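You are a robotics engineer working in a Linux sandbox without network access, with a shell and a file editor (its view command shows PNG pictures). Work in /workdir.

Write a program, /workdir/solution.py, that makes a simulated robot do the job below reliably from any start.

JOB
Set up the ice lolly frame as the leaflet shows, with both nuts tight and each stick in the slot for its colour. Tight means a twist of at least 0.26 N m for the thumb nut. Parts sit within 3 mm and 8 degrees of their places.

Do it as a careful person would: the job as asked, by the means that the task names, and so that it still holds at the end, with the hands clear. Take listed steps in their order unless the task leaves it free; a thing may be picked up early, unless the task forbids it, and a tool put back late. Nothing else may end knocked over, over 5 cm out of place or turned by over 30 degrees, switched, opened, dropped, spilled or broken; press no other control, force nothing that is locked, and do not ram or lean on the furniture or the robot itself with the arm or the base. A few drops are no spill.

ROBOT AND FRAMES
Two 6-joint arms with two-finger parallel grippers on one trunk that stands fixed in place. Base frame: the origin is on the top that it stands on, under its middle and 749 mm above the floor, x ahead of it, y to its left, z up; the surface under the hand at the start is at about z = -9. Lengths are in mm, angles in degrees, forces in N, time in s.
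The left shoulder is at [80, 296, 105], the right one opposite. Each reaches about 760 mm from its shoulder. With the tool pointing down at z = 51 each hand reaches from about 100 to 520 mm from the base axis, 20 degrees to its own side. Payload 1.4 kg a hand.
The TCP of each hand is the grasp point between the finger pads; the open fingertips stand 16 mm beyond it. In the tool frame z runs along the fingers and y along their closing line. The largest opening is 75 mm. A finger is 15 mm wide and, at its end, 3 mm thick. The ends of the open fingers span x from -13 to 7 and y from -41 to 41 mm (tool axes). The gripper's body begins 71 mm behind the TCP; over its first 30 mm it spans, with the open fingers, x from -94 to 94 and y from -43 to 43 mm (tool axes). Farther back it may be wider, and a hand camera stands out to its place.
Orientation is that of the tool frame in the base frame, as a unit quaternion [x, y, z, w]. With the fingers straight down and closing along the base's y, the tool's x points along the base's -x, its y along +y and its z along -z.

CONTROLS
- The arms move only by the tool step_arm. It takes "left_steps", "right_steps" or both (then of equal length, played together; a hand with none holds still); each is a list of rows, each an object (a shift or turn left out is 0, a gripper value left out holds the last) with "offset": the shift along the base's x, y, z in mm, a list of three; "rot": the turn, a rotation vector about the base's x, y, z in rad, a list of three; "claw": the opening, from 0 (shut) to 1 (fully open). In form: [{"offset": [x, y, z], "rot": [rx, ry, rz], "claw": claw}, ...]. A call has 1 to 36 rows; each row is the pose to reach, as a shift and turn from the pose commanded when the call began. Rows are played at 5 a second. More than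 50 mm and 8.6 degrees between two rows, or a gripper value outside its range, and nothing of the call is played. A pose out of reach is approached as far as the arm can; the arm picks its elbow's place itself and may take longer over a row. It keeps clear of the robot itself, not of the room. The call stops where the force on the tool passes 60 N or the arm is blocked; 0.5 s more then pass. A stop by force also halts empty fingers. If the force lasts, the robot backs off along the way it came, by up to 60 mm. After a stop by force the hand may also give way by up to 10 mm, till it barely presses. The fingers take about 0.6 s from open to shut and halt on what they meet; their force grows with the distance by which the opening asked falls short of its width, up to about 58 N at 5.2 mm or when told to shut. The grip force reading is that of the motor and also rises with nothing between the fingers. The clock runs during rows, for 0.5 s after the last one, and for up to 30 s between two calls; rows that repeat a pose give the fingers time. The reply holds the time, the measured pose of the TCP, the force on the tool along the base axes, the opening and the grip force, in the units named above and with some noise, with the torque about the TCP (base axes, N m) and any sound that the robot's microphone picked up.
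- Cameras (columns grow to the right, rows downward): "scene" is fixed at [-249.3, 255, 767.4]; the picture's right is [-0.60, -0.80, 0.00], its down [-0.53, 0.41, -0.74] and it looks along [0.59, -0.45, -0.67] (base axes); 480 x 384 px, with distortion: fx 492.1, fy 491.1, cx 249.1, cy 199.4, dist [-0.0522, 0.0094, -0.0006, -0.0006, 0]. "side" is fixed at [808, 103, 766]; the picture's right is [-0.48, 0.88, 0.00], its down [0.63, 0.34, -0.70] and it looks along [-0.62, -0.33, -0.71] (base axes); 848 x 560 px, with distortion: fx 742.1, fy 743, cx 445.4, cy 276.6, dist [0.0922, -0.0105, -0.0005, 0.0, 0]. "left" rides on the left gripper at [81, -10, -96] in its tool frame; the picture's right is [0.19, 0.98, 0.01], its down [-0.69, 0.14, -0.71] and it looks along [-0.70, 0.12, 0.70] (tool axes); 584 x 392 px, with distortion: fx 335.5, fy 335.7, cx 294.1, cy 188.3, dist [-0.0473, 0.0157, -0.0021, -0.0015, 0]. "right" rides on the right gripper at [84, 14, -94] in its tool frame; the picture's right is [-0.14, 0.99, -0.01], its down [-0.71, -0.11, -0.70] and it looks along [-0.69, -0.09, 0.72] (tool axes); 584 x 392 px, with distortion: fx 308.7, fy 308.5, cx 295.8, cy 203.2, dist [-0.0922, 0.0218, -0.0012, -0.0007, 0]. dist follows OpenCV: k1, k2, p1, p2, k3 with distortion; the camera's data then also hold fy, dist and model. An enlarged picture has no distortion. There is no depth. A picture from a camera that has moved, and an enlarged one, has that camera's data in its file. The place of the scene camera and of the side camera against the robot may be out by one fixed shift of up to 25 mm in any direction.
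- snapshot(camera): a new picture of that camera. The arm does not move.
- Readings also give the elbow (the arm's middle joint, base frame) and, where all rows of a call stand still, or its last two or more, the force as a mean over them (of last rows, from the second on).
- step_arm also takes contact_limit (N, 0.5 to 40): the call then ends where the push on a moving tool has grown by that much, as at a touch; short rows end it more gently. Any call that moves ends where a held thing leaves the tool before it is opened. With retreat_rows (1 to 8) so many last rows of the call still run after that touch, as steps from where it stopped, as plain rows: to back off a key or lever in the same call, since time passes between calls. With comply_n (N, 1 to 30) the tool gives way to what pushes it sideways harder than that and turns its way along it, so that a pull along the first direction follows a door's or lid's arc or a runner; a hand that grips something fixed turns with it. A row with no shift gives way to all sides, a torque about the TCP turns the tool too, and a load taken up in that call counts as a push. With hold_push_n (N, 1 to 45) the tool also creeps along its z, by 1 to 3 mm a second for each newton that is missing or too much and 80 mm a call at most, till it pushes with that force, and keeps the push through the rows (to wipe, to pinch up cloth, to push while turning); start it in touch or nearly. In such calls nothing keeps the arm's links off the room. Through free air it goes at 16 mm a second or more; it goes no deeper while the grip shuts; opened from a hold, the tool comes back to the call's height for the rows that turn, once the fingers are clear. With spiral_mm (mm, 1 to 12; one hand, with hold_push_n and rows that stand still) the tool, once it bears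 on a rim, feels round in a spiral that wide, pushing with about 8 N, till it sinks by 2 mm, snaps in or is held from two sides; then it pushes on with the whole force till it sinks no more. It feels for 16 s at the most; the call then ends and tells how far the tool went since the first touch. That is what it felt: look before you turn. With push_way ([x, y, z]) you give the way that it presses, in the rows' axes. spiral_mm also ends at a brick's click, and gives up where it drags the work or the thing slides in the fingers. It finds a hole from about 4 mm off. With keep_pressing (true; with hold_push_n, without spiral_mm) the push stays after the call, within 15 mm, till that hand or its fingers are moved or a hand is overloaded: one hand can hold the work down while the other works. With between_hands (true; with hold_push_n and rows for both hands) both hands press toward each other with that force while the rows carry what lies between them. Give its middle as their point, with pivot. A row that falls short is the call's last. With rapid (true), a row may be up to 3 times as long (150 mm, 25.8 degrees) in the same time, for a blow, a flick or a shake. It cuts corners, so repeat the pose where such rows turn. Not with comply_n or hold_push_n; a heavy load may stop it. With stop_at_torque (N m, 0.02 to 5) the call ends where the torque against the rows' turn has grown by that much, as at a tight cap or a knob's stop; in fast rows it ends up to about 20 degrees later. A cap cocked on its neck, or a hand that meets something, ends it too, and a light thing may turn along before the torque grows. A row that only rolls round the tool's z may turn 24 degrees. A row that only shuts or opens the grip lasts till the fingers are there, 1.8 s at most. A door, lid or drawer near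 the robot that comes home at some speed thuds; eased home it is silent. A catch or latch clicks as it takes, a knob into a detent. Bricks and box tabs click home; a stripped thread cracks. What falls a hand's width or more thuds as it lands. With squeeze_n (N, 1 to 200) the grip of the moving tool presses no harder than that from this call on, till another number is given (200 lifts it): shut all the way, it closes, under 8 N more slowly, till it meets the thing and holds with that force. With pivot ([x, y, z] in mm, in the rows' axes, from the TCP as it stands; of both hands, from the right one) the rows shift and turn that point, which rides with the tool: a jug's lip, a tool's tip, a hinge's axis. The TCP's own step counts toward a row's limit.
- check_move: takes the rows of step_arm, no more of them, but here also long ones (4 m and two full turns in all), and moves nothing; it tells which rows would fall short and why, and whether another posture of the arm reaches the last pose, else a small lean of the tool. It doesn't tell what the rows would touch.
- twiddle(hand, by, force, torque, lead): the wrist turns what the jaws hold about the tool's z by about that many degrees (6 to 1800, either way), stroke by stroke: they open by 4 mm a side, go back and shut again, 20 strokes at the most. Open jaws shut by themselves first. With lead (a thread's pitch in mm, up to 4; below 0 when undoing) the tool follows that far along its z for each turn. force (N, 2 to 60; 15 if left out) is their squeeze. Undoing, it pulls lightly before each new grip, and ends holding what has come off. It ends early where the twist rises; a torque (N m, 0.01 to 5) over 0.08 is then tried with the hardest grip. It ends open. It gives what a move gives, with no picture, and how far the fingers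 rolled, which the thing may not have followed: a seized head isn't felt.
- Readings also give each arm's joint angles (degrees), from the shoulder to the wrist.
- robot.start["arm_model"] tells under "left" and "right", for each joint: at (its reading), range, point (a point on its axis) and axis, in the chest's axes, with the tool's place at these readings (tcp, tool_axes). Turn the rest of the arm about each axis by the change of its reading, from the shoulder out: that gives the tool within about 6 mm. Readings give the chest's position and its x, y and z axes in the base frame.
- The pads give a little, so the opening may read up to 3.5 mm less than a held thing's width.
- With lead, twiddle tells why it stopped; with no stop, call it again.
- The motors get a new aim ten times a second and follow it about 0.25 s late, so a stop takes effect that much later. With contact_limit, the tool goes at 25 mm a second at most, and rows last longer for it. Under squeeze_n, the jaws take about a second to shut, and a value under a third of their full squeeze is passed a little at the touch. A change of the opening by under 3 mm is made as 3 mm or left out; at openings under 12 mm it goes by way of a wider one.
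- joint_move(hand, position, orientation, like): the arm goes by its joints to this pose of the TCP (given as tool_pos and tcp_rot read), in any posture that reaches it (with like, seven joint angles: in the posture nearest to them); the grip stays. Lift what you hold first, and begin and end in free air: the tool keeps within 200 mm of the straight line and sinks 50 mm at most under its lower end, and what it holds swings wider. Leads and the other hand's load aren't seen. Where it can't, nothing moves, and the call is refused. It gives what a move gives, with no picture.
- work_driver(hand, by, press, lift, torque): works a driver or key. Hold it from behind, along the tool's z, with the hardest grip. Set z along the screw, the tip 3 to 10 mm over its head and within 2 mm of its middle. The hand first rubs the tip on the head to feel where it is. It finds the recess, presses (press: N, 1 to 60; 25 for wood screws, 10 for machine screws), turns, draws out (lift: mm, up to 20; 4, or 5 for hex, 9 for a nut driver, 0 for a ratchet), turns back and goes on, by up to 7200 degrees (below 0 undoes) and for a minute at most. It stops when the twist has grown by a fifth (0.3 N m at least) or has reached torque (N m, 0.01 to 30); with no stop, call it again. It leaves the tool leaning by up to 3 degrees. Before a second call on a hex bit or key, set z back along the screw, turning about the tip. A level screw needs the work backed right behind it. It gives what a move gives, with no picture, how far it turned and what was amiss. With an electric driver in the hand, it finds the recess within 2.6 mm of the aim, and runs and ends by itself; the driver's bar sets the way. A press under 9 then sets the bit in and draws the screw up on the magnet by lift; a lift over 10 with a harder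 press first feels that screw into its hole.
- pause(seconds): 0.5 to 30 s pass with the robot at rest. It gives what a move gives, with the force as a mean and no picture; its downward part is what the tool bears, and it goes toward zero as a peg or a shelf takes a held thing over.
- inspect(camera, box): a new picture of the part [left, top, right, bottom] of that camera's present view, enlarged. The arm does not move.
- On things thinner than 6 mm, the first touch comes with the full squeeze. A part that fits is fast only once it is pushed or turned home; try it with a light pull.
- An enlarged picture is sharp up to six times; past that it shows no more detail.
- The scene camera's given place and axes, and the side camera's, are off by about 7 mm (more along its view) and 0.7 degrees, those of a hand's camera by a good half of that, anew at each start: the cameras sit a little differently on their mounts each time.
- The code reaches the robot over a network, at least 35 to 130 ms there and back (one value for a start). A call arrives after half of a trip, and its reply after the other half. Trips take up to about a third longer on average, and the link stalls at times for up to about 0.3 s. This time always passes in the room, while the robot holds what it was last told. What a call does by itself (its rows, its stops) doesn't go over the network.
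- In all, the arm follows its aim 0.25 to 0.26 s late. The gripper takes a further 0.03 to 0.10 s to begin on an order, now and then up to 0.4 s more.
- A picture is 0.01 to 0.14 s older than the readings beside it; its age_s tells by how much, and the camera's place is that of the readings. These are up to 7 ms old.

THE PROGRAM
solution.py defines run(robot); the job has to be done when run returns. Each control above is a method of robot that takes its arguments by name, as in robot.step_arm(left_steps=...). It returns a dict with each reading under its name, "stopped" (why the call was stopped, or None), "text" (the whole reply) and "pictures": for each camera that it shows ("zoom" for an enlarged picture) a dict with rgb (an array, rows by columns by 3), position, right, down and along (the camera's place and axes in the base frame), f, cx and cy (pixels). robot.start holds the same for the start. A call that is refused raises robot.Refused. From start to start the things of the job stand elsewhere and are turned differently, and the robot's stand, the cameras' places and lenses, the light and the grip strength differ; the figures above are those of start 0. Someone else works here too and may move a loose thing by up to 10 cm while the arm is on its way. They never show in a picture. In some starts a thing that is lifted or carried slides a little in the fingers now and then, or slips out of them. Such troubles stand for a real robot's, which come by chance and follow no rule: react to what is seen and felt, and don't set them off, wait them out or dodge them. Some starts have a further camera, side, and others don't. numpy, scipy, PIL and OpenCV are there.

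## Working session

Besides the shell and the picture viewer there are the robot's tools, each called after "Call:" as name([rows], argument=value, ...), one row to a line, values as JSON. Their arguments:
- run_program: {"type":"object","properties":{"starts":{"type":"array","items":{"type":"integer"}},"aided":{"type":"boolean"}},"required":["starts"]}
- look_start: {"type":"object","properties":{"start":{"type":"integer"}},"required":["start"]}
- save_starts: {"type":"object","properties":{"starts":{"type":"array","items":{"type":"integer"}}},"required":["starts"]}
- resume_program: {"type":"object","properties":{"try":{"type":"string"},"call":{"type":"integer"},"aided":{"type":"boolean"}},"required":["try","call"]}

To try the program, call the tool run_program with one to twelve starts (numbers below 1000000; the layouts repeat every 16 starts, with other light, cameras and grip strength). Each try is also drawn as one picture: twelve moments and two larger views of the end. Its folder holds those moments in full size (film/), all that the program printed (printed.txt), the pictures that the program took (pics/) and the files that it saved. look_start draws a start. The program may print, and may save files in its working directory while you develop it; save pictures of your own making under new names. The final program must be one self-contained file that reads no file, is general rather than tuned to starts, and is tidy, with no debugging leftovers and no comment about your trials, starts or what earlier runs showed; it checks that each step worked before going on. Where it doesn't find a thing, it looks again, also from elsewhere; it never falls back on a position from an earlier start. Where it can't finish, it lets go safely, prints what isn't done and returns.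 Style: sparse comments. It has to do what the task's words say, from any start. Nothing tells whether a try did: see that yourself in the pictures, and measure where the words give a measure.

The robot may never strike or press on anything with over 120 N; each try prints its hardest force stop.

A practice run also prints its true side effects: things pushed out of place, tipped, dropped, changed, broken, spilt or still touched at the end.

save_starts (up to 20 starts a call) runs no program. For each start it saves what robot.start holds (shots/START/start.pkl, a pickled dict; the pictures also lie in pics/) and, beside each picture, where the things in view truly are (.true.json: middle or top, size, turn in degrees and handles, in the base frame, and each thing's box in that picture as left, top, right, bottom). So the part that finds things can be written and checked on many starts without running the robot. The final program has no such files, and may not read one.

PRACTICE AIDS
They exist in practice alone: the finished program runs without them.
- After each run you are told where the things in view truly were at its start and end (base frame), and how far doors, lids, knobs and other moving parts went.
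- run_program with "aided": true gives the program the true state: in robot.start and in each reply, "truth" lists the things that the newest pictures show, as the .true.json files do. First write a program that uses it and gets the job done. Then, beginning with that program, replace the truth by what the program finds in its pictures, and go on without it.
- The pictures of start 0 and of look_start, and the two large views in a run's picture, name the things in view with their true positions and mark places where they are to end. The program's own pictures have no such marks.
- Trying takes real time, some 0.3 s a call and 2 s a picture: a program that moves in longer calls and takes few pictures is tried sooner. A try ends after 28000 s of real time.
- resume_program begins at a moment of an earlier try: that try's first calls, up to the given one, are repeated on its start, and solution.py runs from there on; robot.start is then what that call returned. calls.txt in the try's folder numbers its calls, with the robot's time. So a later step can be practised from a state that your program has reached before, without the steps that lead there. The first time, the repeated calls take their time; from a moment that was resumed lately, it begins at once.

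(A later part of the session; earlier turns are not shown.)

```bash
cd /workdir && cat src/a_geom.py src/b_arm.py
```

```text
"""Sets up the ice lolly frame: rack, moulds, cover, thumb nuts, then the sticks as the leaflet shows.

Lengths are in mm and angles in degrees. Poses are 4 x 4 matrices in a frame that has the base's x and y
and the table top at z = 0. Each arm is calibrated against the parts with its own hand camera.
"""
from functools import cached_property
from itertools import product

import cv2
import numpy as np
from numpy.linalg import inv, norm
from scipy.ndimage import gaussian_filter1d, maximum_filter
from scipy.spatial import ConvexHull
from scipy.spatial.transform import Rotation

# Nominal sizes of the kit; its common scale is measured.
POST_X, POST_TOP, RACK_Z, MOULD_Z, COVER_Z, COVER_TOP, STICK_Z = 143, 114.4, 64, 14, 91, 101, 36
PLACES = 42 * (np.arange(6) - 2.5)
HUES = {"red": 2, "yellow": 46, "green": 138, "blue": 222}
COLOURS = ("red", "yellow", "green")


class Trouble(Exception):
    """A step did not work."""


# ---------------------------------------------------------------- geometry

def frame(shift=(0, 0, 0), turn=(0, 0, 0)):
    shift, turn = np.broadcast_arrays(np.array(shift, float), np.radians(turn))
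    pose = np.tile(np.eye(4), shift.shape[:-1] + (1, 1))
    pose[..., :3, :3] = Rotation.from_rotvec(turn.reshape(-1, 3).copy()).as_matrix().reshape(shift.shape + (3,))
    pose[..., :3, 3] = shift
    return pose


def twist(x):
    return frame(x[..., :3], x[..., 3:])


def untwist(pose):
    turn = Rotation.from_matrix(pose[..., :3, :3].reshape(-1, 3, 3)).as_rotvec(degrees=True)
    return np.concatenate([pose[..., :3, 3], turn.reshape(pose.shape[:-2] + (3,))], -1)


def spin(angle):
    return frame(turn=np.multiply.outer(angle, (0, 0, 1)))


def up(height):
    return frame(np.multiply.outer(height, (0, 0, 1)))


def carry(pose, points):
    return np.asarray(points) @ pose[..., :3, :3].swapaxes(-1, -2) + pose[..., None, :3, 3]


def heading(vector):
    return np.degrees(np.arctan2(vector[..., 1], vector[..., 0]))


def lean(pose):
    return np.degrees(np.arccos(np.clip(pose[2, 2], -1, 1)))


def between(a, b, step, turn=6):
    """Poses along the straight way from a to b, without a."""
    shift, rot = b[:3, 3] - a[:3, 3], untwist(inv(a) @ b)[3:]
    n = int(max(norm(shift) / step, norm(rot) / turn)) + 1
    part = np.arange(1, n + 1)[:, None] / n
    return frame(part * shift) @ a @ frame(turn=part * rot)


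# Edge samples are rows of: point, tangent, how far the visible edge may lie from it.

def line(a, b, slack, step=4.0):
    a, b = np.array(a, float), np.array(b, float)
    n = max(3, int(norm(b - a) / step))
    part = (np.arange(n)[:, None] + 0.7) / (n + 0.4)
    return np.c_[a + part * (b - a), np.tile([*(b - a) / norm(b - a), slack], (n, 1))]


def ring(x, z, radius, slack=0.05):
    a = np.linspace(0, 2 * np.pi, int(16 + radius), endpoint=False)
    return np.c_[x + radius * np.cos(a), radius * np.sin(a), z + 0 * a, -np.sin(a), np.cos(a), 0 * a, slack + 0 * a]


def oblong(x, z, a, b, slack=0.05, step=2.5):
    corners = [(x - a, -b, z), (x + a, -b, z), (x + a, b, z), (x - a, b, z)]
    return np.vstack([line(corners[i - 1], corners[i], slack, step) for i in range(4)])


class Solid:
    """A convex body."""

    def __init__(self, corners, edges=()):
        self.corners = np.array(corners, float)
        self.planes = np.unique(ConvexHull(self.corners).equations.round(5), axis=0)
        self.fixed = np.vstack([np.zeros((0, 7)), *edges])

    def edges(self, eye):
        return self.fixed

    def distance(self, points):
        return (points @ self.planes[:, :3].T + self.planes[:, 3]).max(-1)

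    def hides(self, eye, points, grow):
        outside = self.planes[:, :3] @ eye + self.planes[:, 3] - grow
        rate = (points - eye) @ self.planes[:, :3].T + 1e-9
        cross = -outside / rate
        return np.where(rate < 0, cross, 0).max(-1) < np.where(rate > 0, cross, 1).min(-1)


def block(a, b, z0, z1, slack=None, step=4.0, x=0):
    corners = list(product((x - a, x + a), (-b, b), (z0, z1)))
    if slack is None:
        return Solid(corners)
    edges = [oblong(x, z1, a, b, slack, step), oblong(x, z0, a, b, slack + 0.5, 2.5 * step)]
    if z1 - z0 > 15:
        edges += [line(low, high, slack, step) for low, high in zip(corners[::2], corners[1::2])]
    return Solid(corners, edges)


class Round(Solid):
    def __init__(self, z0, z1, r0, r1=None, x=0, rims=(0.3, 0.05), slack=0.05):
        self.x, self.slack, self.ends = x, slack, ((z0, r0), (z1, r1 or r0))
        angles = np.linspace(0, 2 * np.pi, 16, endpoint=False)
        super().__init__([(x + r * np.cos(a), r * np.sin(a), z) for z, r in self.ends for a in angles],
                         [ring(x, z, r, rim) for (z, r), rim in zip(self.ends, rims) if rim])

    def edges(self, eye):
        (z0, r0), (z1, r1) = self.ends
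        away = eye[:2] - (self.x, 0)
        cosine = (r0 + (r1 - r0) * (eye[2] - z0) / (z1 - z0)) / norm(away)
        if z1 - z0 < 6 or abs(cosine) > 0.95:
            return self.fixed
        sides = np.arctan2(away[1], away[0]) + np.arccos(cosine) * np.array([-1, 1])
        return np.vstack([self.fixed] + [line(*[(self.x + r * np.cos(a), r * np.sin(a), z) for z, r in self.ends],
                                              self.slack, 2.5) for a in sides])


PAGE = frame(turn=(60, 0, 0))
PLAN_VIEW = PAGE @ frame((151.2, 69.2, 0))
PLAN_SCALE = 0.289


def page_lines():
    ends = [((u, 12.5, 0), (u, 275, 0)) for u in (-201, -100.6, 0, 100.6, 201)]
    ends += [((-201, w, 0), (201, w, 0)) for w in (12.5, 143.7, 275, 306.5)]
    ends += [((u, 5, 0), (u, 306, 0)) for u in (-210, 210)]
    plan = [line(*carry(PLAN_VIEW, [(-45, w, 0), (45, w, 0)]), 0.8) for w in (-10, 10)]
    return plan + [line(*carry(PAGE, pair), 0.8, 8) for pair in ends]


POST_HOLES = [ring(x, 10, 4.65) for x in (-POST_X, POST_X)]
SHAPES = {
    "stand": ([block(156, 34, 0, 8, 0.5, 5)] + [solid for x in (-POST_X, POST_X) for solid in (
        Round(8, 64, 8, x=x), Round(64, 100, 3.9, x=x, rims=()), Round(100, 113.4, 4, x=x, rims=(0.2, 0.3), slack=0.1))], []),
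    "rack": ([block(155.9, 23.9, 0, 10, 0.2)], POST_HOLES + [ring(x, 10, 16.25, 0.1) for x in PLACES]),
    "cover": ([block(156, 24, 0, 10, 0.05)], POST_HOLES + [oblong(x, 10, 7, 3.5) for x in PLACES]),
    "mould": ([Round(0, 60, 12.55, 15.5, rims=(), slack=0.15), Round(60, 63, 19.26, rims=(0.3, 0.2)), Round(63, 77, 16.5)],
              [ring(0, 77, 13.3)]),
    "nut": ([Round(4, 15.85, 13.5, rims=(0.6, 0.05), slack=0.4)], [ring(0, 15.85, 4.3)]),
    "stick": ([block(5, 1.5, 0, 65, 0.35, 3), block(13, 7, 65, 68, 0.35, 2.5), block(7.3, 2.3, 68, 100, 0.35, 2.5)], []),
    "holder": ([block(104, 16, 0, 36), block(104, 24, 0, 6)], []),
    "leaflet": ([Solid([(x, y, z) for x in (-210, 210) for y, z in ((0, 0), (153.3, 265.5), (190, 0))])], page_lines()),
}


class Thing:
    def __init__(self, kind, pose, colour=None):
        self.kind, self.pose, self.colour = kind, pose, colour
        self.solids, self.marks = SHAPES[kind]
        self.seat = None

    def __str__(self):
        return f"{self.colour} {self.kind}" if self.colour else self.kind


# Cross-sections of a finger: tool z, its far edge in tool x, its thickness.
FINGER = ((16, -6, 3), (-5, -24, 7), (-25, -41, 12), (-40, -54, 18), (-56, -97, 26), (-65, -97, 26))


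def finger_corners(width, side, sections):
    return [(x, side * (width / 2 + y), z) for z, far, thick in sections for x in (far, 7) for y in (0, thick)]


def hand_solids(width):
    fingers = [Solid(finger_corners(width, side, part)) for side in (-1, 1) for part in (FINGER[:4], FINGER[3:])]
    return fingers + [block(53, max(45, width / 2 + 28), -95, -62, x=-45)]


def hand_balls(width, camera):
    """The hand's surface as rows of centre and radius, in the tool frame."""
    heights, fars, thicks = np.array(FINGER[::-1]).T
    balls = []
    for z in (16, 12, 8, 3, -3, -10, -18, -27, -36, -46, -56):
        far, thick = np.interp(z, heights, fars), np.interp(z, heights, thicks)
        xs = np.linspace(far, 7, int((7 - far) / (6 if z > 0 else 11)) + 1)
        for side in (-1, 1):
            balls += [(x, side * (width / 2 + thick), z, 0) for x in xs] + [(x, side * width / 2, z, 0) for x in (far, 7)]
    balls += [(x, y, -77, 15) for x in np.linspace(-85, -5, 5) for y in (-34, -11, 11, 34)]
    balls += [(-44, 0, z, 42) for z in (-120, -170)]
    balls += [(*camera + (9, 0, -9), 21), (camera[0] / 2, camera[1] / 2, camera[2] - 14, 14)]
    return np.array(balls)


# ---------------------------------------------------------------- arms

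JOINTS = [0, 1, 3, 4, 5, 6]
# Spread of the arm's errors: joint zeros, sag, play by direction, play by load, camera, base, five links.
SPREAD = np.array([[1, 1, 1, 3, 3, 3], [0.01, 0.15, 0.15, 0.7, 0.7, 0.7], [0.04] * 6, [0.001, 0.03, 0.001, 0.1, 0.1, 0.1],
                   [3, 3, 3, 0.3, 0.3, 0.3], [7, 4, 9, 0.5, 1, 0.3]] + [[0.4, 0.4, 0.4, 0.08, 0.08, 0.08]] * 5).ravel()


class Arm:
    def __init__(self, robot, side):
        self.robot, self.side = robot, side
        start = robot.start
        model, chest = start["arm_model"][side], np.array(start["chest position"])
        self.zero, self.limits = np.array(model["at"])[JOINTS], np.array(model["range"])[JOINTS].T
        self.points = np.array(model["point"])[JOINTS] + chest
        axes = np.array(model["axis"])[JOINTS]
        self.axes = axes / norm(axes, axis=1, keepdims=True)
        self.tool_zero = axes_frame(model["tcp"] + chest, model["tool_axes"])
        self.errors = np.zeros(SPREAD.size)
        self.calibrated = False
        self.q, self.play = self.zero.copy(), np.zeros(6)
        self.held, self.in_hand, self.width = None, None, 75
        self.read(start)
        self.aim = self.q.copy()
        self.lens = robot.snapshot(camera=side)["pictures"][side]
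        self.mount = inv(self.chain(self.q)[0]) @ picture_pose(self.lens)

    def chain(self, q, links=None):
        """Tool pose, joint axes and joint points for one posture or many."""
        turns = frame(turn=(q - self.zero)[..., None] * self.axes)
        if links is not None:
            turns = twist(links) @ turns
        turns[..., :3, 3] += self.points - (turns[..., :3, :3] @ self.points[..., None])[..., 0]
        for i in range(1, 6):
            turns[..., i, :, :] = turns[..., i - 1, :, :] @ turns[..., i, :, :]
        axes, points = ((turns[..., :3, :3] @ v[..., None])[..., 0] for v in (self.axes, self.points))
        return turns[..., 5, :, :] @ self.tool_zero, axes, points + turns[..., :3, 3]

    def loads(self, q):
        """Rough gravity torque at each joint, in N m."""
        tool, axes, points = self.chain(q)
        centres = (points + np.roll(points, -1, -2)) / 2
        centres[..., 5, :] = carry(tool, [(-30, 0, -95)])[..., 0, :]
        weights = np.triu(np.tile([0, 15, 10, 4.5, 4, 8], (6, 1))) / 1000
        moments = weights @ centres - weights.sum(1)[:, None] * points
        return (np.cross(moments, (0, 0, -1)) * axes).sum(-1)

    def true_chain(self, q, play=0, errors=None):
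        e = (self.errors if errors is None else errors).reshape(-1, 6)
        load = self.loads(q)
        return self.chain(q + e[0] + e[1] * load + e[2] * play + e[3] * np.tanh(load / 0.05), e[5:])

    def eye(self, errors=None):
        return self.mount @ twist((self.errors if errors is None else errors)[24:30])

    @property
    def tool(self):
        return self.true_chain(self.q, self.play)[0]

    def solve(self, poses, q=None, chain=None, rounds=14):
        """Joint angles for tool poses, and how far they stay within their limits."""
        chain = chain or self.true_chain
        if q is None:
            q = np.zeros(poses.shape[:-2] + (6,)) + (0, 15, 70, 65, 90, 0)
            q[..., 0] = heading(carry(poses, [(-44, 0, -165)])[..., 0, :] - self.points[0]) * np.sign(self.axes[0, 2])
            tool, axes, _ = chain(q)
            sense = np.sign((axes[..., 5, :] * tool[..., :3, 2]).sum(-1))
            q[..., 5] = sense * heading((inv(tool) @ poses)[..., :3, 0])
        for _ in range(rounds):
            tool, axes, points = chain(q)
            miss = np.concatenate([(poses - tool)[..., :3, 3] / 5, untwist(poses @ inv(tool))[..., 3:]], -1)
            slope = np.concatenate([np.radians(np.cross(axes, tool[..., None, :3, 3] - points)) / 5, axes], -1)
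            step = np.linalg.solve(slope @ slope.swapaxes(-1, -2) + 1e-4 * np.eye(6), slope @ miss[..., None])[..., 0]
            q = q + step / np.maximum(1, abs(step).max(-1, keepdims=True) / 25)
            if abs(miss).max() < 0.01:
                break
        q[..., 5] = (q[..., 5] + 180) % 360 - 180
        room = np.minimum(q - self.limits[0], self.limits[1] - q).min(-1)
        return q, np.where(norm(miss, axis=-1) < 0.1, room, -99)

    def read(self, reply):
        self.reply = reply
        angles = np.array(reply[f"{self.side}_joint angles"])[JOINTS]
        turn = Rotation.from_quat(reply[f"{self.side}_tcp_rot"]).as_rotvec(degrees=True)
        pose = frame(reply[f"{self.side}_tool_pos"], turn)
        pose = pose @ frame(turn=untwist(inv(pose) @ self.chain(angles)[0])[3:] / 2)
        self.reach(self.solve(pose, angles, self.chain)[0])
        self.width = reply[f"{self.side}_gripper_width"]
        if self.held:
            self.held.pose = self.tool @ self.in_hand

    def reach(self, q):
        self.play = np.clip(self.play + (q - self.q) / 0.15, -1, 1)
        self.q = q

    def run(self, path, width=None, **options):
        """Plays joint postures as rows; returns why the arm stopped early, if it did."""
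        path = np.atleast_2d(path)
        widths = np.broadcast_to(width, len(path))
        for first in range(0, len(path), 36):
            part, origin = path[first:first + 36], self.chain(self.aim)[0]
            rows = []
            for pose, opening in zip(self.chain(part)[0], widths[first:]):
                row = {"offset": (pose - origin)[:3, 3].tolist(), "rot": np.radians(untwist(pose @ inv(origin))[3:]).tolist()}
                rows.append(row if opening is None else dict(row, claw=float(np.clip(opening / 75, 0, 1))))
            reply = self.robot.step_arm(**{f"{self.side}_steps": rows}, **options)
            if not reply["stopped"]:
                for q in part[:-1]:
                    self.reach(np.where(abs(q - part[-1]) > 0.5, q, self.q))
            self.read(reply)
            if reply["stopped"]:
                note("stopped", self.side, reply["stopped"])  #D
                self.aim = self.q.copy()
                return reply["stopped"]
            self.aim = part[-1]
        return None

    def sweep(self, a, b, step=32, turn=7.5):
        """Postures from a to b, without a, close enough to be rows."""
        tools = self.chain(np.linspace(a, b, 9))[0]
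        moves = untwist(inv(tools[:-1]) @ tools[1:])
        n = int(8 * max(norm(moves[:, :3], axis=1).max() / step, norm(moves[:, 3:], axis=1).max() / turn)) + 1
        return np.linspace(a, b, n + 1)[1:]

    def follow(self, poses, width=None, **options):
        path, room = self.solve(poses, np.tile(self.aim, (len(poses), 1)))
        if room.min() < -2:
            raise Trouble(f"the {self.side} arm does not reach")
        return self.run(np.clip(path, *self.limits), width, **options)

    def glide(self, pose, step=8, width=None, **options):
        return self.follow(between(self.true_chain(self.aim)[0], pose, step), width, **options)

    def settle(self, pose, points=((0, 0, 10),), within=0.5, tries=6):
        """Nudges the tool until the given points of it lie, in plan, where the pose puts them; returns the last aim."""
        aim = self.true_chain(self.aim)[0]
        for attempt in range(tries):
            miss = (carry(pose, points) - carry(self.tool, points)) * (1, 1, 0.5)
            if norm(miss, axis=1).max() < within * (1 + attempt / tries):
                break
            aim = aim @ twist(0.7 * np.clip(untwist(inv(self.tool) @ pose), -3, 3))
            self.follow(aim[None])
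        note("   settle", attempt, (carry(pose, points) - carry(self.tool, points)).ravel())  #D
        return aim

    def jaws(self, width, force=200):
        self.run([self.aim] * 3, width, squeeze_n=force)

    def look(self, points=None, zoom=5.5):
        """An undistorted picture of the whole view, or one enlarged around the points."""
        size = np.array(self.lens["rgb"].shape[1::-1])
        middle, half = size / 2, size / 2
        if points is not None:
            local = carry(inv(self.tool @ self.eye()), points)
            flat = np.clip(local[:, :2] / np.maximum(local[:, 2:], 10), -1.2, 1.2)
            flat *= 1 + self.lens.get("dist", [0])[0] * (flat ** 2).sum(1, keepdims=True)
            pixels = np.clip(flat * self.lens["f"] + (self.lens["cx"], self.lens["cy"]), 0, size)
            half = half * np.clip(((np.ptp(pixels, axis=0) + 24) / size).max(), 1 / zoom, 1)
            middle = np.clip((pixels.min(0) + pixels.max(0)) / 2, half, size - half)
        box = np.round([*middle - half, *middle + half]).astype(int).tolist()
        return View(self.robot.inspect(camera=self.side, box=box)["pictures"]["zoom"], self)


def axes_frame(position, axes):
    return frame(position, Rotation.from_matrix(np.array(axes).T).as_rotvec(degrees=True))


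def picture_pose(picture):
    return axes_frame(picture["position"], [picture[axis] for axis in ("right", "down", "along")])
```

```bash
cd /workdir && cat src/c_vision.py
```

```text
# ---------------------------------------------------------------- vision

class View:
    """A picture of a hand camera, with the state of its arm."""

    def __init__(self, picture, arm):
        self.rgb, self.f, self.centre = picture["rgb"], picture["f"], np.array([picture["cx"], picture["cy"]])
        self.size = np.array(self.rgb.shape[1::-1])
        self.arm, self.play, self.hand = arm, arm.play, hand_solids(arm.width)
        self.q = arm.solve(picture_pose(picture) @ inv(arm.mount), arm.q, arm.chain)[0]
        self.pose = arm.true_chain(self.q, self.play)[0] @ arm.eye()

    def project(self, points):
        local = carry(inv(self.pose), points)
        depth = np.maximum(local[..., 2], 1)
        return local[..., :2] / depth[..., None] * self.f + self.centre, depth

    def inside(self, pixels, border=3):
        return ((pixels > border) & (pixels < self.size - 1 - border)).all(-1)

    def rays(self, pixels):
        return np.c_[(pixels - self.centre) / self.f, np.ones(len(pixels))]

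    def on_level(self, pixels, z):
        rays = self.rays(pixels) @ self.pose[:3, :3].T
        return self.pose[:3, 3] + rays * (z - self.pose[2, 3]) / np.minimum(rays[:, 2:], -0.01)

    def at(self, image, pixels):
        x, y = np.moveaxis(np.clip(pixels + 0.5, 0, self.size - 1).astype(int), -1, 0)
        return image[y, x]

    def behind_hand(self, points):
        eye = self.arm.eye()
        local = carry(eye @ inv(self.pose), points)
        return np.any([solid.hides(eye[:3, 3], local, 1.2 if self.arm.calibrated else 4) for solid in self.hand], 0)

    @cached_property
    def clear(self):
        """Where the picture shows the room and not the hand."""
        grid = np.stack(np.meshgrid(*(np.arange(2, n, 5) for n in self.size)), -1)
        hidden = self.behind_hand(carry(self.pose, 400 * self.rays(grid.reshape(-1, 2))))
        return cv2.resize(np.uint8(hidden.reshape(grid.shape[:2])), tuple(self.size.tolist())) == 0

    @cached_property
    def smooth(self):
        return cv2.GaussianBlur(self.rgb.astype(np.float32), (0, 0), 0.9)

    @cached_property
    def paint(self):
        """For each colour, how clearly each pixel has it."""
        hue, saturation, value = cv2.split(cv2.cvtColor(self.smooth / 255, cv2.COLOR_RGB2HSV))
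        strong = np.clip((saturation - 0.35) / 0.2, 0, 1) * (value > 0.1)
        width = {"red": 18, "yellow": 14, "green": 45, "blue": 30}
        return {name: strong * np.clip((width[name] - abs((hue - h + 180) % 360 - 180)) / 6, 0, 1) for name, h in HUES.items()}

    @cached_property
    def edge_distance(self):
        """Distance to the nearest edge, for each of twelve directions."""
        gx, gy = (cv2.Sobel(self.smooth, cv2.CV_32F, i, 1 - i) for i in (1, 0))
        best = (gx ** 2 + gy ** 2).argmax(2)[..., None]
        gx, gy = (np.take_along_axis(g, best, 2)[..., 0] * 8 for g in (gx, gy))
        noise = max(float(np.percentile(np.hypot(gx, gy), 35)), 20)
        edges = cv2.Canny(gx.astype(np.int16), gy.astype(np.int16), 2.2 * noise, 4 * noise, L2gradient=True) > 0
        along = np.degrees(np.arctan2(gy, gx)) + 90
        return np.array([cv2.distanceTransform(np.uint8(~(edges & (abs((along - a + 90) % 180 - 90) < 19))), cv2.DIST_L2, 3)
                         for a in range(0, 180, 15)])

    def trace(self, edges, moves=np.eye(4)):
        """Pixels, directions and pixels per mm of edge samples."""
        pixels, depth = self.project(carry(moves, edges[:, :3]))
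        along = self.project(carry(moves, edges[:, :3] + 0.1 * edges[:, 3:6]))[0] - pixels
        return pixels, along / (norm(along, axis=-1, keepdims=True) + 1e-9), self.f / depth

    def agreement(self, edges, reach, moves=np.eye(4)):
        pixels, along, zoom = self.trace(edges, moves)
        x, y = np.moveaxis(np.clip(pixels + 0.5, 0, self.size - 1).astype(int), -1, 0)
        distance = self.edge_distance[np.round(heading(along) / 15).astype(int) % 12, y, x]
        return np.where(self.inside(pixels), 1 - np.minimum(distance / np.hypot(reach, 1.5 * edges[:, 6] * zoom), 1) ** 2, 0.25)

    def match(self, edges, reach):
        """Finds the picture's edge across each sample: the samples found, their pixels, normals and spreads."""
        pixels, along, zoom = self.trace(edges)
        normals, slack = along[:, ::-1] * (-1, 1), edges[:, 6] * zoom
        steps = np.arange(-12, 12.1, 0.5)
        grid = pixels[:, None] + steps[:, None] * normals[:, None]
        image = self.rgb.astype(np.float32)
        profile = sum(cv2.remap(image, np.float32(grid + shift * along[:, None]), None, cv2.INTER_LINEAR,
                                borderMode=cv2.BORDER_REPLICATE) for shift in (-1.2, 0, 1.2)) / 3
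        slope = norm(gaussian_filter1d(profile, 1.5, axis=1, order=1), axis=2)
        before, peak, after = slope[:, :-2], slope[:, 1:-1], slope[:, 2:]
        near = steps[1:-1] / np.hypot(reach, 1.5 * slack)[:, None]
        merit = np.sqrt(peak) * np.exp(-near ** 2) * ((peak > before) & (peak >= after) & (peak > 1.3) & (abs(near) < 1.3))
        found = np.flatnonzero(merit.max(1) > 0)
        best = merit.argmax(1)[found]
        a, b, c = before[found, best], peak[found, best], after[found, best]
        offset = steps[best + 1] + 0.25 * (a - c) / (a - 2 * b + c)
        return found, pixels[found] + offset[:, None] * normals[found], normals[found], np.hypot(0.25, slack[found])

    def residuals(self, points, pixels, normals, spread, reach=0):
        """Robustly weighted misses of matched points, and their slopes against a shift of each point."""
        now, depth = self.project(points)
        miss = ((now - pixels) * normals).sum(1)
        slope = np.c_[self.f * normals, -((now - self.centre) * normals).sum(1)] / depth[:, None] @ self.pose[:3, :3].T
        weight = 0.4 / spread / np.sqrt(1 + miss ** 2 / (spread ** 2 + (reach / 3) ** 2))
        return miss * weight, slope * weight[:, None]


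def about(origin, points, slope):
    """Slopes against a shift and a turn about the origin."""
    return np.c_[slope, np.radians(np.cross(points - origin, slope))]


class World:
    """What stands on the table, and how it is told from pictures."""

    def __init__(self):
        self.things, self.scale = [], 1.0
        self.random = np.random.default_rng(1)

    def all(self, kind):
        return [thing for thing in self.things if thing.kind == kind]

    def size(self, thing):
        return 1.0 if thing.kind == "leaflet" else self.scale

    def placing(self, thing):
        return thing.pose @ np.diag([self.size(thing)] * 3 + [1])

    def corners(self, thing):
        return carry(self.placing(thing), np.vstack([solid.corners for solid in thing.solids]))

    def hidden(self, eye, points, things, grow):
        hidden = np.zeros(len(points), bool)
        for thing in things:
            local = carry(inv(self.placing(thing)), np.vstack([eye, points]))
            for solid in thing.solids:
                hidden |= solid.hides(local[0], local[1:], grow)
        return hidden

    def outline(self, view, thing):
        """The edge samples of a thing that the view should show."""
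        eye, placing = view.pose[:3, 3], self.placing(thing)
        edges = np.vstack([solid.edges(carry(inv(placing), [eye])[0]) for solid in thing.solids] + thing.marks)
        edges = np.c_[carry(placing, edges[:, :3]), edges[:, 3:6] @ thing.pose[:3, :3].T, edges[:, 6]]
        edges = edges[view.inside(view.project(edges[:, :3])[0])]
        if len(edges):
            edges = edges[~(view.behind_hand(edges[:, :3]) | self.hidden(eye, edges[:, :3], [thing], -0.1))]
            edges = edges[~self.hidden(eye, edges[:, :3], [other for other in self.things if other is not thing], 0.8)]
        return edges

    def quality(self, views, thing):
        """The share of a thing's outline that the views bear out; None if they hardly show its place."""
        marks = np.concatenate([view.agreement(self.outline(view, thing), 2) for view in views])
        return marks.mean() if len(marks) >= 20 else None

    def search(self, clouds, pivot, root):
        """The motion, about the pivot and within the spread given by root, that best lays samples on edges."""
        clouds = [(view, self.random.permutation(edges)[:max(50, 170 // len(clouds))]) for view, edges in clouds]

        def moves(z):
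            return pivot @ twist(z @ root.T) @ inv(pivot)

        def score(z, reach):
            move = moves(z)
            marks = np.concatenate([view.agreement(edges, reach, move) for view, edges in clouds], -1)
            return marks.mean(-1) - 0.003 * (z ** 2).sum(-1)

        drift = 1000 * np.concatenate([view.trace(edges, moves(np.eye(6) / 1000))[0] - view.trace(edges)[0]
                                       for view, edges in clouds], 1)
        ways, gains, _ = np.linalg.svd(drift.reshape(6, -1) / np.sqrt(drift.shape[1]), full_matrices=False)
        reach = 3.0
        while (count := np.maximum(1, 6 * gains / reach).prod()) > 3000:
            reach *= 1.2
        z = np.vstack([np.zeros(6), 1.3 * self.random.normal(size=(int(100 + 2 * count), 6)) * (gains > reach / 6) @ ways.T])
        marks = score(z, 1.5 * reach)
        marks[0] = 1
        keep = int(np.clip(count / 20, 6, 60))
        while reach > 0.7:
            z = z[np.argsort(-marks)[:keep]]
            steps = self.random.normal(size=(len(z), 36, 6)) * np.minimum(0.4, 0.45 * reach / (gains + 1e-6)) @ ways.T
            steps[:, 0] = 0
            marks = score(z[:, None] + steps, max(2, 1.2 * reach))
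            z, marks = z + steps[np.arange(len(z)), marks.argmax(1)], marks.max(1)
            reach, keep = 0.72 * reach, max(4, int(0.7 * keep))
        return moves(z[marks.argmax()])

    def fit(self, views, thing, spread, pivot=None, search=True):
        """Moves a thing to where the views show it, within the spread of shifts and turns about the pivot."""
        pivot, prior, spread = thing.pose if pivot is None else pivot, thing.pose, np.array(spread, float)
        clouds = [(view, edges) for view in views if len(edges := self.outline(view, thing)) >= 8]
        if not clouds:
            return 0
        if search:
            thing.pose = self.search(clouds, pivot, np.diag(spread)) @ prior
        axes = np.kron(np.eye(2), pivot[:3, :3])
        for reach in (3.5, 2.5, 1.5):
            matches = []
            for view, _ in clouds:
                if len(edges := self.outline(view, thing)):
                    found, *seen = view.match(edges, reach)
                    matches.append((view, carry(inv(thing.pose), edges[found, :3]), seen))
            for _ in range(4):
                x = untwist(inv(pivot) @ thing.pose @ inv(prior) @ pivot)
                curve, pull = np.diag(spread ** -2), x / spread ** 2
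                for view, local, seen in matches:
                    points = carry(thing.pose, local)
                    miss, slope = view.residuals(points, *seen, reach)
                    slope = about((pivot @ twist(x))[:3, 3], points, slope) @ axes
                    curve, pull = curve + slope.T @ slope, pull + slope.T @ miss
                thing.pose = pivot @ twist(x - np.linalg.solve(curve, pull)) @ inv(pivot) @ prior
        thing.sd = np.sqrt(np.diag(inv(curve)))  #D
        return self.quality(views, thing) or 0

    def spots(self, views, kind, colour, grid):
        """Places on the grid where the views show the dark or coloured patch of a small part, best first."""
        total, count = np.zeros(grid.shape[:2]), np.zeros(grid.shape[:2])
        if kind == "stick":
            inner, outer = np.array([(0, 0, z) for z in range(46, 104, 5)]), np.array([(0, 0, z) for z in (24, 112, 118)])
        else:
            z, r_in, r_out = (77, 9, 16.5) if kind == "mould" else (13, 9, 24)
            inner, outer = ring(0, z, r_in)[::3, :3], ring(0, z, r_out)[::4, :3]
        for view in views:
            pixels, depth = view.project(grid[:, :, None] + self.scale * np.vstack([inner, outer]))
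            seen = (view.inside(pixels) & view.at(view.clear, pixels) & (depth < 1.9 * view.f)).all(-1)
            values = view.at(view.paint[colour] if colour else view.smooth.max(2), pixels)
            within, around = values[..., :len(inner)], values[..., len(inner):]
            if colour:
                mark = within.mean(-1) - 0.5 * around.mean(-1)
            else:
                mark = 1 - np.percentile(within, 80, axis=-1) / (np.percentile(around, 25, axis=-1) + 1)
            total, count = total + seen * np.maximum(mark, 0), count + seen
        marks = total / (count + 0.7)
        peaks = (marks == maximum_filter(marks, 9)) & (marks > (0.25 if colour else 0.12))
        return grid[peaks][np.argsort(-marks[peaks])]


class Calibration:
    """Fits the errors of one arm, the kit's scale and the places of the things to that arm's pictures."""

    def __init__(self, world, arm, anchored):
        self.world, self.arm, self.anchored = world, arm, anchored
        self.views, self.matches, self.jitter = [], [], np.zeros((0, 6))
        self.covariance = np.diag(SPREAD ** 2)
        self.anchors = {thing: thing.pose for thing in world.things}

    def cameras(self, views, jitter):
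        """Camera poses, and their shifts and turns (own axes) against the arm's errors and the joints' jitter."""
        q, play = np.array([view.q for view in views]) + jitter, np.array([view.play for view in views])

        def poses(change):
            errors = self.arm.errors + change[6:]
            return self.arm.true_chain(q + change[:6], play, errors)[0] @ self.arm.eye(errors)

        now = poses(np.zeros(6 + SPREAD.size))
        slopes = 1000 * np.stack([untwist(inv(now) @ poses(change)) for change in np.eye(6 + SPREAD.size) / 1000], -1)
        return now, slopes[..., 6:], slopes[..., :6]

    def landmarks(self):
        return [thing for thing in self.world.things if thing.kind != "holder"]

    def measure(self, view, reach):
        matches = []
        for thing in self.landmarks():
            edges = self.world.outline(view, thing)
            if len(edges) >= 12 and view.agreement(edges, reach + 1).mean() > 0.4:
                found, *seen = view.match(edges, reach)
                matches.append((thing, carry(inv(self.world.placing(thing)), edges[found, :3]), seen))
        return matches

    def add(self, view):
        """Takes a picture in if the known things are found in it."""
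        edges = np.vstack([self.world.outline(view, thing) for thing in self.landmarks()])
        if len(edges) < 60:
            return False
        slope, expected = self.cameras([view], 0)[1][0], view.pose
        loose = 3 if len(self.views) < 3 else 0.7
        root = np.linalg.cholesky(slope @ self.covariance @ slope.T + np.diag([loose] * 3 + [loose / 5] * 3) ** 2)
        move = self.world.search([(view, edges)], view.pose, root)
        view.pose = inv(move) @ view.pose
        edges = np.vstack([self.world.outline(view, thing) for thing in self.landmarks()])
        note("calib view", len(self.views), len(edges), view.agreement(edges, 3).mean(), untwist(inv(expected) @ view.pose))  #D
        if len(edges) < 60 or view.agreement(edges, 3).mean() < 0.55:
            view.pose = expected
            return False
        self.views.append(view)
        self.jitter = np.vstack([self.jitter, np.zeros(6)])
        self.matches.append(self.measure(view, 3))
        self.adjust((300, 30, 3))
        self.matches[-1] = self.measure(view, 2)
        self.adjust((2, 1))
        return True

    def polish(self):
        self.matches = [self.measure(view, 1.8) for view in self.views]
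        self.adjust((1, 0, 0))

    def adjust(self, reaches):
        world, things, n = self.world, self.landmarks(), SPREAD.size
        first_view = n + 1 + 3 * len(things)
        spread = np.r_[SPREAD, 1e-5 if self.anchored else 0.05, np.full(3 * len(things), 0.7 if self.anchored else 20),
                       np.full(self.jitter.size, 0.05)]
        for reach in reaches:
            poses, by_error, by_jitter = self.cameras(self.views, self.jitter)
            strayed = [np.r_[(t.pose - self.anchors[t])[:2, 3], untwist(t.pose @ inv(self.anchors[t]))[5]]
                       if self.anchored else np.zeros(3) for t in things]
            curve = np.diag(spread ** -2)
            pull = curve @ np.r_[self.arm.errors, 0 if self.anchored else world.scale - 1, np.ravel(strayed), self.jitter.ravel()]
            for i, (view, matches) in enumerate(zip(self.views, self.matches)):
                view.pose = poses[i]
                for thing, local, seen in matches:
                    points, origin = carry(world.placing(thing), local), thing.pose[:3, 3]
                    miss, slope = view.residuals(points, *seen, reach)
                    camera = -about(view.pose[:3, 3], points, slope) @ np.kron(np.eye(2), view.pose[:3, :3])
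                    growth = (slope * (points - origin)).sum(1) / world.scale * (thing.kind != "leaflet")
                    rows = np.c_[camera @ by_error[i], growth, about(origin, points, slope)[:, (0, 1, 5)], camera @ by_jitter[i]]
                    at = np.r_[:n + 1, n + 1 + 3 * things.index(thing) + np.arange(3), first_view + 6 * i + np.arange(6)]
                    curve[np.ix_(at, at)] += rows.T @ rows
                    pull[at] += rows.T @ miss
            covariance = inv(curve)
            step = -covariance @ pull
            self.covariance = covariance[:n, :n]
            self.arm.errors = self.arm.errors + step[:n]
            world.scale += step[n]
            self.jitter = self.jitter + step[first_view:].reshape(-1, 6)
            for thing, (x, y, yaw) in zip(things, step[n + 1:first_view].reshape(-1, 3)):
                origin = thing.pose[:3, 3]
                thing.pose = frame(origin + (x, y, 0), (0, 0, yaw)) @ frame(-origin) @ thing.pose
        for view, pose in zip(self.views, self.cameras(self.views, self.jitter)[0]):
            view.pose = pose
```

```bash
cd /workdir && cat src/d_motion.py src/e_survey.py src/f_job.py
```

```text
# ---------------------------------------------------------------- free motion

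TRUNK = [Round(0, 80, 60), Solid([(x + dx, dy, z) for x, z in ((-10, 80), (-110, 500)) for dx in (-35, 35) for dy in (-30, 30)])]
ARM_FOOT = [block(38, 102, 0, 20), Round(20, 150, 48)]


class Mover:
    """Moves the arms clear of the things, the robot and each other."""

    def __init__(self, world, arms):
        self.world, self.arms = world, arms
        self.postures = world.random.uniform((-115, -45, 35, 25, 35, -112), (115, 55, 150, 85, 145, 112), (9000, 6))
        self.visited = {arm: [arm.q] for arm in arms}

    def balls(self, arm, width, load=None):
        balls = hand_balls(width, arm.mount[:3, 3])
        thing, in_hand = load or (arm.held, arm.in_hand)
        if thing:
            points = np.vstack([part for solid in thing.solids for part in (solid.corners[::2], solid.fixed[::3, :3])])
            balls = np.vstack([balls, np.c_[carry(in_hand, points * self.world.scale), np.zeros(len(points))]])
        return balls

    def clearance(self, arm, q, balls, ignore=()):
        """For each posture, the least distance from the balls to anything but the table."""
        tools, _, joints = arm.true_chain(q)
        points, radii = carry(tools, balls[:, :3]), np.tile(balls[:, 3], (len(q), 1))
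        gaps = np.full(radii.shape, 30.0)
        bodies = [(self.world.placing(t), t.solids) for t in self.world.things if t is not arm.held and t not in ignore]
        bodies += [(np.eye(4), TRUNK)] + [(frame((*a.points[0, :2], 0)), ARM_FOOT) for a in self.arms]
        for placing, solids in bodies:
            corners = carry(placing, np.vstack([solid.corners for solid in solids]))
            near = np.maximum(corners.min(0) - points, points - corners.max(0)).max(-1) < radii + 30
            local = carry(inv(placing), points[near])
            gaps[near] = np.minimum(gaps[near], np.min([solid.distance(local) for solid in solids], 0) - radii[near])
        gaps = gaps.min(1)
        other = next(a for a in self.arms if a is not arm)
        tool, _, bends = other.true_chain(other.q)
        limbs = [(joints[:, 1:2], joints[:, 2:3], 38), (bends[1], bends[2], 60), (bends[2], bends[3], 70),
                 (bends[3], tool[:3, 3], 110)]
        for a, b, radius in limbs:
            part = np.clip(((points - a) * (b - a)).sum(-1, keepdims=True) / ((b - a) ** 2).sum(-1, keepdims=True), 0, 1)
            gaps = np.minimum(gaps, (norm(points - a - part * (b - a), axis=-1) - radius - radii).min(1))
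        return gaps

    def headroom(self, arm, q, balls):
        """Height of the lowest ball, and the distance kept from the row of leaning leaflets."""
        points = carry(arm.true_chain(q)[0], balls[:, :3])
        leaflets = self.world.all("leaflet")
        local = carry(inv(leaflets[0].pose if leaflets else frame((320, 0, 0), (0, 0, -90))), points)
        beside = np.clip(abs(local[..., 0]) - 300, 0, 80) * bool(leaflets)
        ahead = 0.5 * local[..., 2] - 0.87 * (local[..., 1] + beside)
        return (points[..., 2] - balls[:, 3]).min(-1), (ahead - balls[:, 3]).min(-1)

    def lookouts(self, arm):
        """Postures that are well above everything."""
        height, ahead = self.headroom(arm, self.postures, self.balls(arm, arm.width)[::-3])
        return self.postures[(height > (150 if arm.calibrated else 170)) & (ahead > 20)]

    def route(self, arm, goal, width):
        balls = self.balls(arm, max(arm.width, width or 0))
        ends = np.array([arm.aim, goal])
        wanted = np.minimum((14, 120, 10), np.min([self.clearance(arm, ends, balls), *self.headroom(arm, ends, balls)], 1) - 2)

        def free(a, b):
            path = arm.sweep(a, b, 10, 3)
            return (np.min([self.clearance(arm, path, balls), *self.headroom(arm, path, balls)], 1) > wanted).all()

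        if free(*ends):
            return [goal]
        for spread in (8, 16, 30):
            shifts = self.world.random.normal(size=(40, 6)) * spread * (0.3, 1, 1, 1, 1, 0.6) + spread * np.array([0, -1, 0, -1, 0, 0])
            for shift in shifts[np.argsort(norm(shifts, axis=1))]:
                for stops in (ends.mean(0)[None] + shift, ends + shift):
                    stops = [ends[0], *np.clip(stops, arm.limits[0] + 2, arm.limits[1] - 2), goal]
                    if all(free(a, b) for a, b in zip(stops, stops[1:])):
                        return stops[1:]
        raise Trouble(f"no free way for the {arm.side} arm")

    def travel(self, arm, goal, width=None):
        stops = [arm.aim, *self.route(arm, goal, width)]
        pace = (22, 5.5) if arm.held else (32, 7.5)
        path = np.vstack([arm.aim] + [arm.sweep(a, b, *pace) for a, b in zip(stops, stops[1:])])
        eased = np.vstack([0.7 * path[0] + 0.3 * path[1], path[1:-1], 0.3 * path[-2] + 0.7 * goal, goal])
        if stopped := arm.run(eased, width):
            raise Trouble(f"the {arm.side} arm was stopped: {stopped}")
        if abs(arm.q - goal).max() > 4:
            note("short", arm.q, goal, arm.reply["text"][:200])  #D
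            arm.aim = arm.q.copy()
            raise Trouble(f"the {arm.side} arm fell short")

    def draw_back(self, arm):
        """Lifts the hand and draws it toward its own shoulder."""
        folded = np.array([arm.q[0], -20, 95, 72, 90, arm.q[5]])
        if stopped := arm.run(arm.sweep(arm.aim, folded, 20), 0):
            raise Trouble(f"the {arm.side} arm was stopped: {stopped}")

    def park(self, arm):
        self.travel(arm, np.array([-20.0, -25, 100, 72, 90, 0]))

    def vantage(self, arm, points, weights=1.0, novelty=0.3):
        """Goes where the camera shows most of the points, from a new side if it can, and looks."""
        postures, lens = self.lookouts(arm), arm.lens
        cameras = arm.true_chain(postures)[0] @ arm.eye()
        local = carry(inv(cameras), points)
        flat, distance = local[..., :2] / np.maximum(local[..., 2:], 1), norm(local, axis=-1)
        tip = carry(inv(arm.eye()), [(0, 0, 22)])[0]
        seen = (abs(flat) * lens["f"] < np.array(lens["rgb"].shape[1::-1]) / 2 - 20).all(-1)
        seen &= abs(flat[..., 0] - tip[0] / tip[2]) > 0.07 + 0.7 * (flat[..., 1] - tip[1] / tip[2])
        steep = (cameras[:, None, 2, 3] - points[:, 2]) / distance
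        worth = seen * np.minimum(1, 380 / distance) ** 2 * np.minimum(1, steep / 0.65) ** 2
        weights = np.broadcast_to(weights, len(points))
        apart = norm((postures[:, None] - self.visited[arm]) / (40, 30, 30, 20, 25, 60), axis=-1)
        marks = worth @ weights / max((worth @ weights).max(), 1e-6) + novelty * np.minimum(apart.min(1) / 3, 1)
        marks -= abs(postures - arm.q).max(1) / 1500
        best = postures[np.argsort(-marks)[:60]]
        best = best[self.clearance(arm, best, self.balls(arm, arm.width)) > 25]
        if not len(best):
            raise Trouble(f"the {arm.side} arm has nowhere to look from")
        self.visited[arm].append(best[0])
        self.travel(arm, best[0], None if arm.held else 0)
        return arm.look()


# ---------------------------------------------------------------- finding the parts

KIT = [("mould", None, 6), ("nut", None, 2)] + [("stick", colour, 2) for colour in COLOURS]


def on_table(shift, yaw):
    return (*np.broadcast_to(shift, 2), 0.01, 0.01, 0.01, yaw)


def table_grid(centre, radius, step):
    steps = np.arange(-radius, radius + 1, step)
    return np.stack(np.meshgrid(centre[0] + steps, centre[1] + steps, 0), -1)[:, :, 0]


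class Survey:
    def __init__(self, world, mover):
        self.world, self.mover = world, mover

    def blue_bar(self, view):
        """Pose and length of the longest blue bar on the table."""
        mask = np.uint8((view.paint["blue"] > 0.5) & view.clear)
        bars = [(0, None)]
        for contour in cv2.findContours(mask, cv2.RETR_EXTERNAL, cv2.CHAIN_APPROX_NONE)[0]:
            (x, y), (a, b), angle = cv2.minAreaRect(np.float32(view.on_level(contour[:, 0], 8)[:, :2]))
            if 35 < min(a, b) < 85 and 110 < max(a, b) < 430 and norm(view.pose[:2, 3] - (x, y)) < 420 and len(contour) > 150:
                bars.append((max(a, b), frame((x, y, 0), (0, 0, (angle + 90 * (a < b)) % 180 - 180))))
        return max(bars, key=lambda bar: bar[0])

    def find_rack(self):
        """Scans the table for the rack and starts the calibration of the arm that saw it."""
        for spot in [(x, y) for x in (220, 350) for y in (-190, 190, -20, 20, -430, 430)]:
            arm = min(self.mover.arms, key=lambda a: norm(a.points[0, :2] - spot))
            points = table_grid(spot, 160, 40).reshape(-1, 3) * (0.5, 1, 1) + (spot[0] / 2, 0, 0)
            for _ in range(3):
                view = self.mover.vantage(arm, points, novelty=0.1)
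                length, pose = self.blue_bar(view)
                note("blue bar", length)  #D
                if pose is None:
                    break
                points = carry(pose, oblong(0, 0, 210, 45, step=30)[:, :3])
                ends = view.project(carry(pose, [(end * (length / 2 + 10), 0, 8) for end in (-1, 1)]))[0]
                if length > 240 and (view.inside(ends) & view.at(view.clear, ends)).all():
                    self.world.things = [Thing("rack", pose)]
                    calibration = Calibration(self.world, arm, anchored=False)
                    if calibration.add(view):
                        return calibration
                    self.world.things = []
        raise Trouble("the rack was not found")

    def study(self, calibration, points, count, novelty=0.5):
        for _ in range(2 * count + 2):
            count -= calibration.add(self.mover.vantage(calibration.arm, points, novelty=novelty))
            if count == 0:
                return
        raise Trouble(f"the {calibration.arm.side} arm could not be calibrated")

    def find_large(self, calibration, kind, guess):
        world = self.world
        for spread in (30, 30, 60, 60, 100, 100):
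            thing = Thing(kind, guess)
            views = sorted(calibration.views, key=lambda view: -len(world.outline(view, thing)))[:3]
            quality = world.fit(views, thing, on_table(spread, 4 + spread / 10))
            note("large", kind, quality, untwist(thing.pose))  #D
            if quality > 0.55:
                world.things.append(thing)
                calibration.polish()
                return thing
            self.study(calibration, carry(guess, oblong(0, 20, 150 + spread, 30 + spread, step=30)[:, :3]), 1)
        raise Trouble(f"the {kind} was not found")

    def find_round(self, views, kind, grid):
        """Upright moulds or nuts that are not known yet, best first."""
        world, found = self.world, []
        for spot in world.spots(views, kind, None, grid)[:24]:
            taken = [t for t in world.things + [t for _, t in found] if t.kind in ("mould", "nut")]
            if all(norm(t.pose[:2, 3] - spot[:2]) > 22 for t in taken):
                thing = Thing(kind, frame(spot))
                best = sorted(views, key=lambda v: -len(world.outline(v, thing)) / norm(v.pose[:3, 3] - spot))[:3]
                quality = world.fit(best, thing, on_table(3, 0.01))
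                note("round", kind, quality, thing.pose[:2, 3]) if quality > 0.45 else 0  #D
                if quality > 0.68:
                    found.append((quality, thing))
        return [thing for _, thing in sorted(found, key=lambda pair: -pair[0])]

    def find_sticks(self, views, grid):
        """The six sticks in a row, with their holder."""
        world = self.world
        spots = [(colour, spot) for colour in COLOURS for spot in world.spots(views, "stick", colour, grid)[:6]]
        for (_, a), (_, b) in product(spots, spots):
            if abs(norm(b - a) / world.scale - 170) > 15:
                continue
            row = [min(spots, key=lambda s: norm(s[1] - place)) for place in np.linspace(a, b, 6)]
            places = np.array([spot for _, spot in row])
            if abs(places - np.linspace(a, b, 6)).max() < 9 and sorted(colour for colour, _ in row) == sorted(COLOURS * 2):
                holder = Thing("holder", frame(places.mean(0), (0, 0, heading(b - a))))
                sticks = [Thing("stick", frame(spot + (0, 0, 6 * world.scale), (0, 0, heading(b - a) + 90)), colour)
                          for colour, spot in row]
                world.things += [holder, *sticks]
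                for stick in sticks:
                    best = sorted(views, key=lambda v: -len(world.outline(v, stick)) / norm((v.pose - stick.pose)[:3, 3]))[:4]
                    quality = world.fit(best, stick, (2.5, 2.5, 0.01, 1, 1, 4))
                    note("stick", stick, quality, untwist(stick.pose))  #D
                return

    def find_small(self, calibration):
        world, stand = self.world, self.world.all("stand")[0]
        grid = table_grid(stand.pose[:3, 3] - (70, 0, 0), 480, 4)
        cells = grid[::10, ::10].reshape(-1, 3)
        along, across, _ = carry(inv(stand.pose), cells).T
        weights = (np.exp(-((abs(along) - 270) / 130) ** 2) + 0.03) * (across < 160) * (cells[:, 0] > 0)
        cells, weights = cells[weights > 0] + (0, 0, 30), weights[weights > 0]
        for look in range(20):
            view = self.mover.vantage(calibration.arm, cells, weights, novelty=0.25)
            calibration.add(view)
            pixels, depth = view.project(cells)
            weights = weights * np.where(view.inside(pixels, 15) & view.at(view.clear, pixels) & (depth < 520), 0.4, 1)
            if look < 5 or look % 2 == 0:
                continue
            if not world.all("stick"):
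                self.find_sticks(calibration.views, grid)
            for kind, _, count in KIT[:2]:
                if missing := count - len(world.all(kind)):
                    world.things += self.find_round(calibration.views, kind, grid)[:missing]
            calibration.polish()
            if len(world.all("mould") + world.all("nut") + world.all("stick")) == 14:
                return
        raise Trouble("not all moulds, nuts and sticks were found")

    def explore(self):
        world = self.world
        calibration = self.find_rack()
        rack = world.things[0]
        self.study(calibration, carry(rack.pose, oblong(0, 0, 190, 45, step=30)[:, :3]), 3, 0.25)
        self.study(calibration, carry(rack.pose, table_grid((0, 100), 150, 30).reshape(-1, 3)), 3)
        leaflet = self.find_large(calibration, "leaflet", rack.pose @ frame((0, 265, 0)))
        stand = self.find_large(calibration, "stand", leaflet.pose @ frame((0, -150, 0)))
        self.find_large(calibration, "cover", leaflet.pose @ frame((0, -55, 0)))
        self.study(calibration, world.corners(stand)[::4], 4, 0.8)
        calibration.arm.calibrated = True
        self.find_small(calibration)
        return calibration.arm

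    def calibrate(self, arm):
        """Calibrates the second arm against the things whose places are known."""
        calibration = Calibration(self.world, arm, anchored=True)
        points = np.vstack([self.world.corners(thing)[::8] for thing in calibration.landmarks() if thing.kind != "leaflet"])
        self.study(calibration, self.world.corners(self.world.all("stand")[0])[::4], 3, 0.2)
        self.study(calibration, points, 8, 1.2)
        calibration.polish()
        arm.calibrated = True

    def read_leaflet(self, arm):
        """The sticks' colours from left to right, out of the leaflet's view from above."""
        plan = self.world.all("leaflet")[0].pose @ PLAN_VIEW
        around = carry(plan, oblong(0, 0, 55, 25, step=20)[:, :3])
        patches = carry(plan, [[(x + dx, dy, 0) for dx in (-3, -1, 1, 3) for dy in (-2, -1, 0, 1, 2)] for x in PLAN_SCALE * PLACES])
        for _ in range(5):
            self.mover.vantage(arm, around)
            view = arm.look(around)
            votes = np.array([view.at(view.paint[colour], view.project(patches)[0]).mean(1) for colour in COLOURS])
            order = [COLOURS[i] for i in votes.argmax(0)]
            note("leaflet", order, votes.max(0))  #D
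            if sorted(order) == sorted(COLOURS * 2) and (votes.max(0) > np.maximum(0.15, 0.75 * votes.sum(0))).all():
                return order
        raise Trouble("the leaflet could not be read")


def run(robot):
    world, arms = World(), [Arm(robot, side) for side in ("left", "right")]
    DEBUG.update(world=world, arms=arms)  #D
    mover = Mover(world, arms)
    survey = Survey(world, mover)
    for arm in arms:
        mover.draw_back(arm)
    arm = survey.explore()
    report()
    survey.read_leaflet(arm)
    mover.park(arm)
    survey.calibrate(next(a for a in arms if a is not arm))
    report()
```

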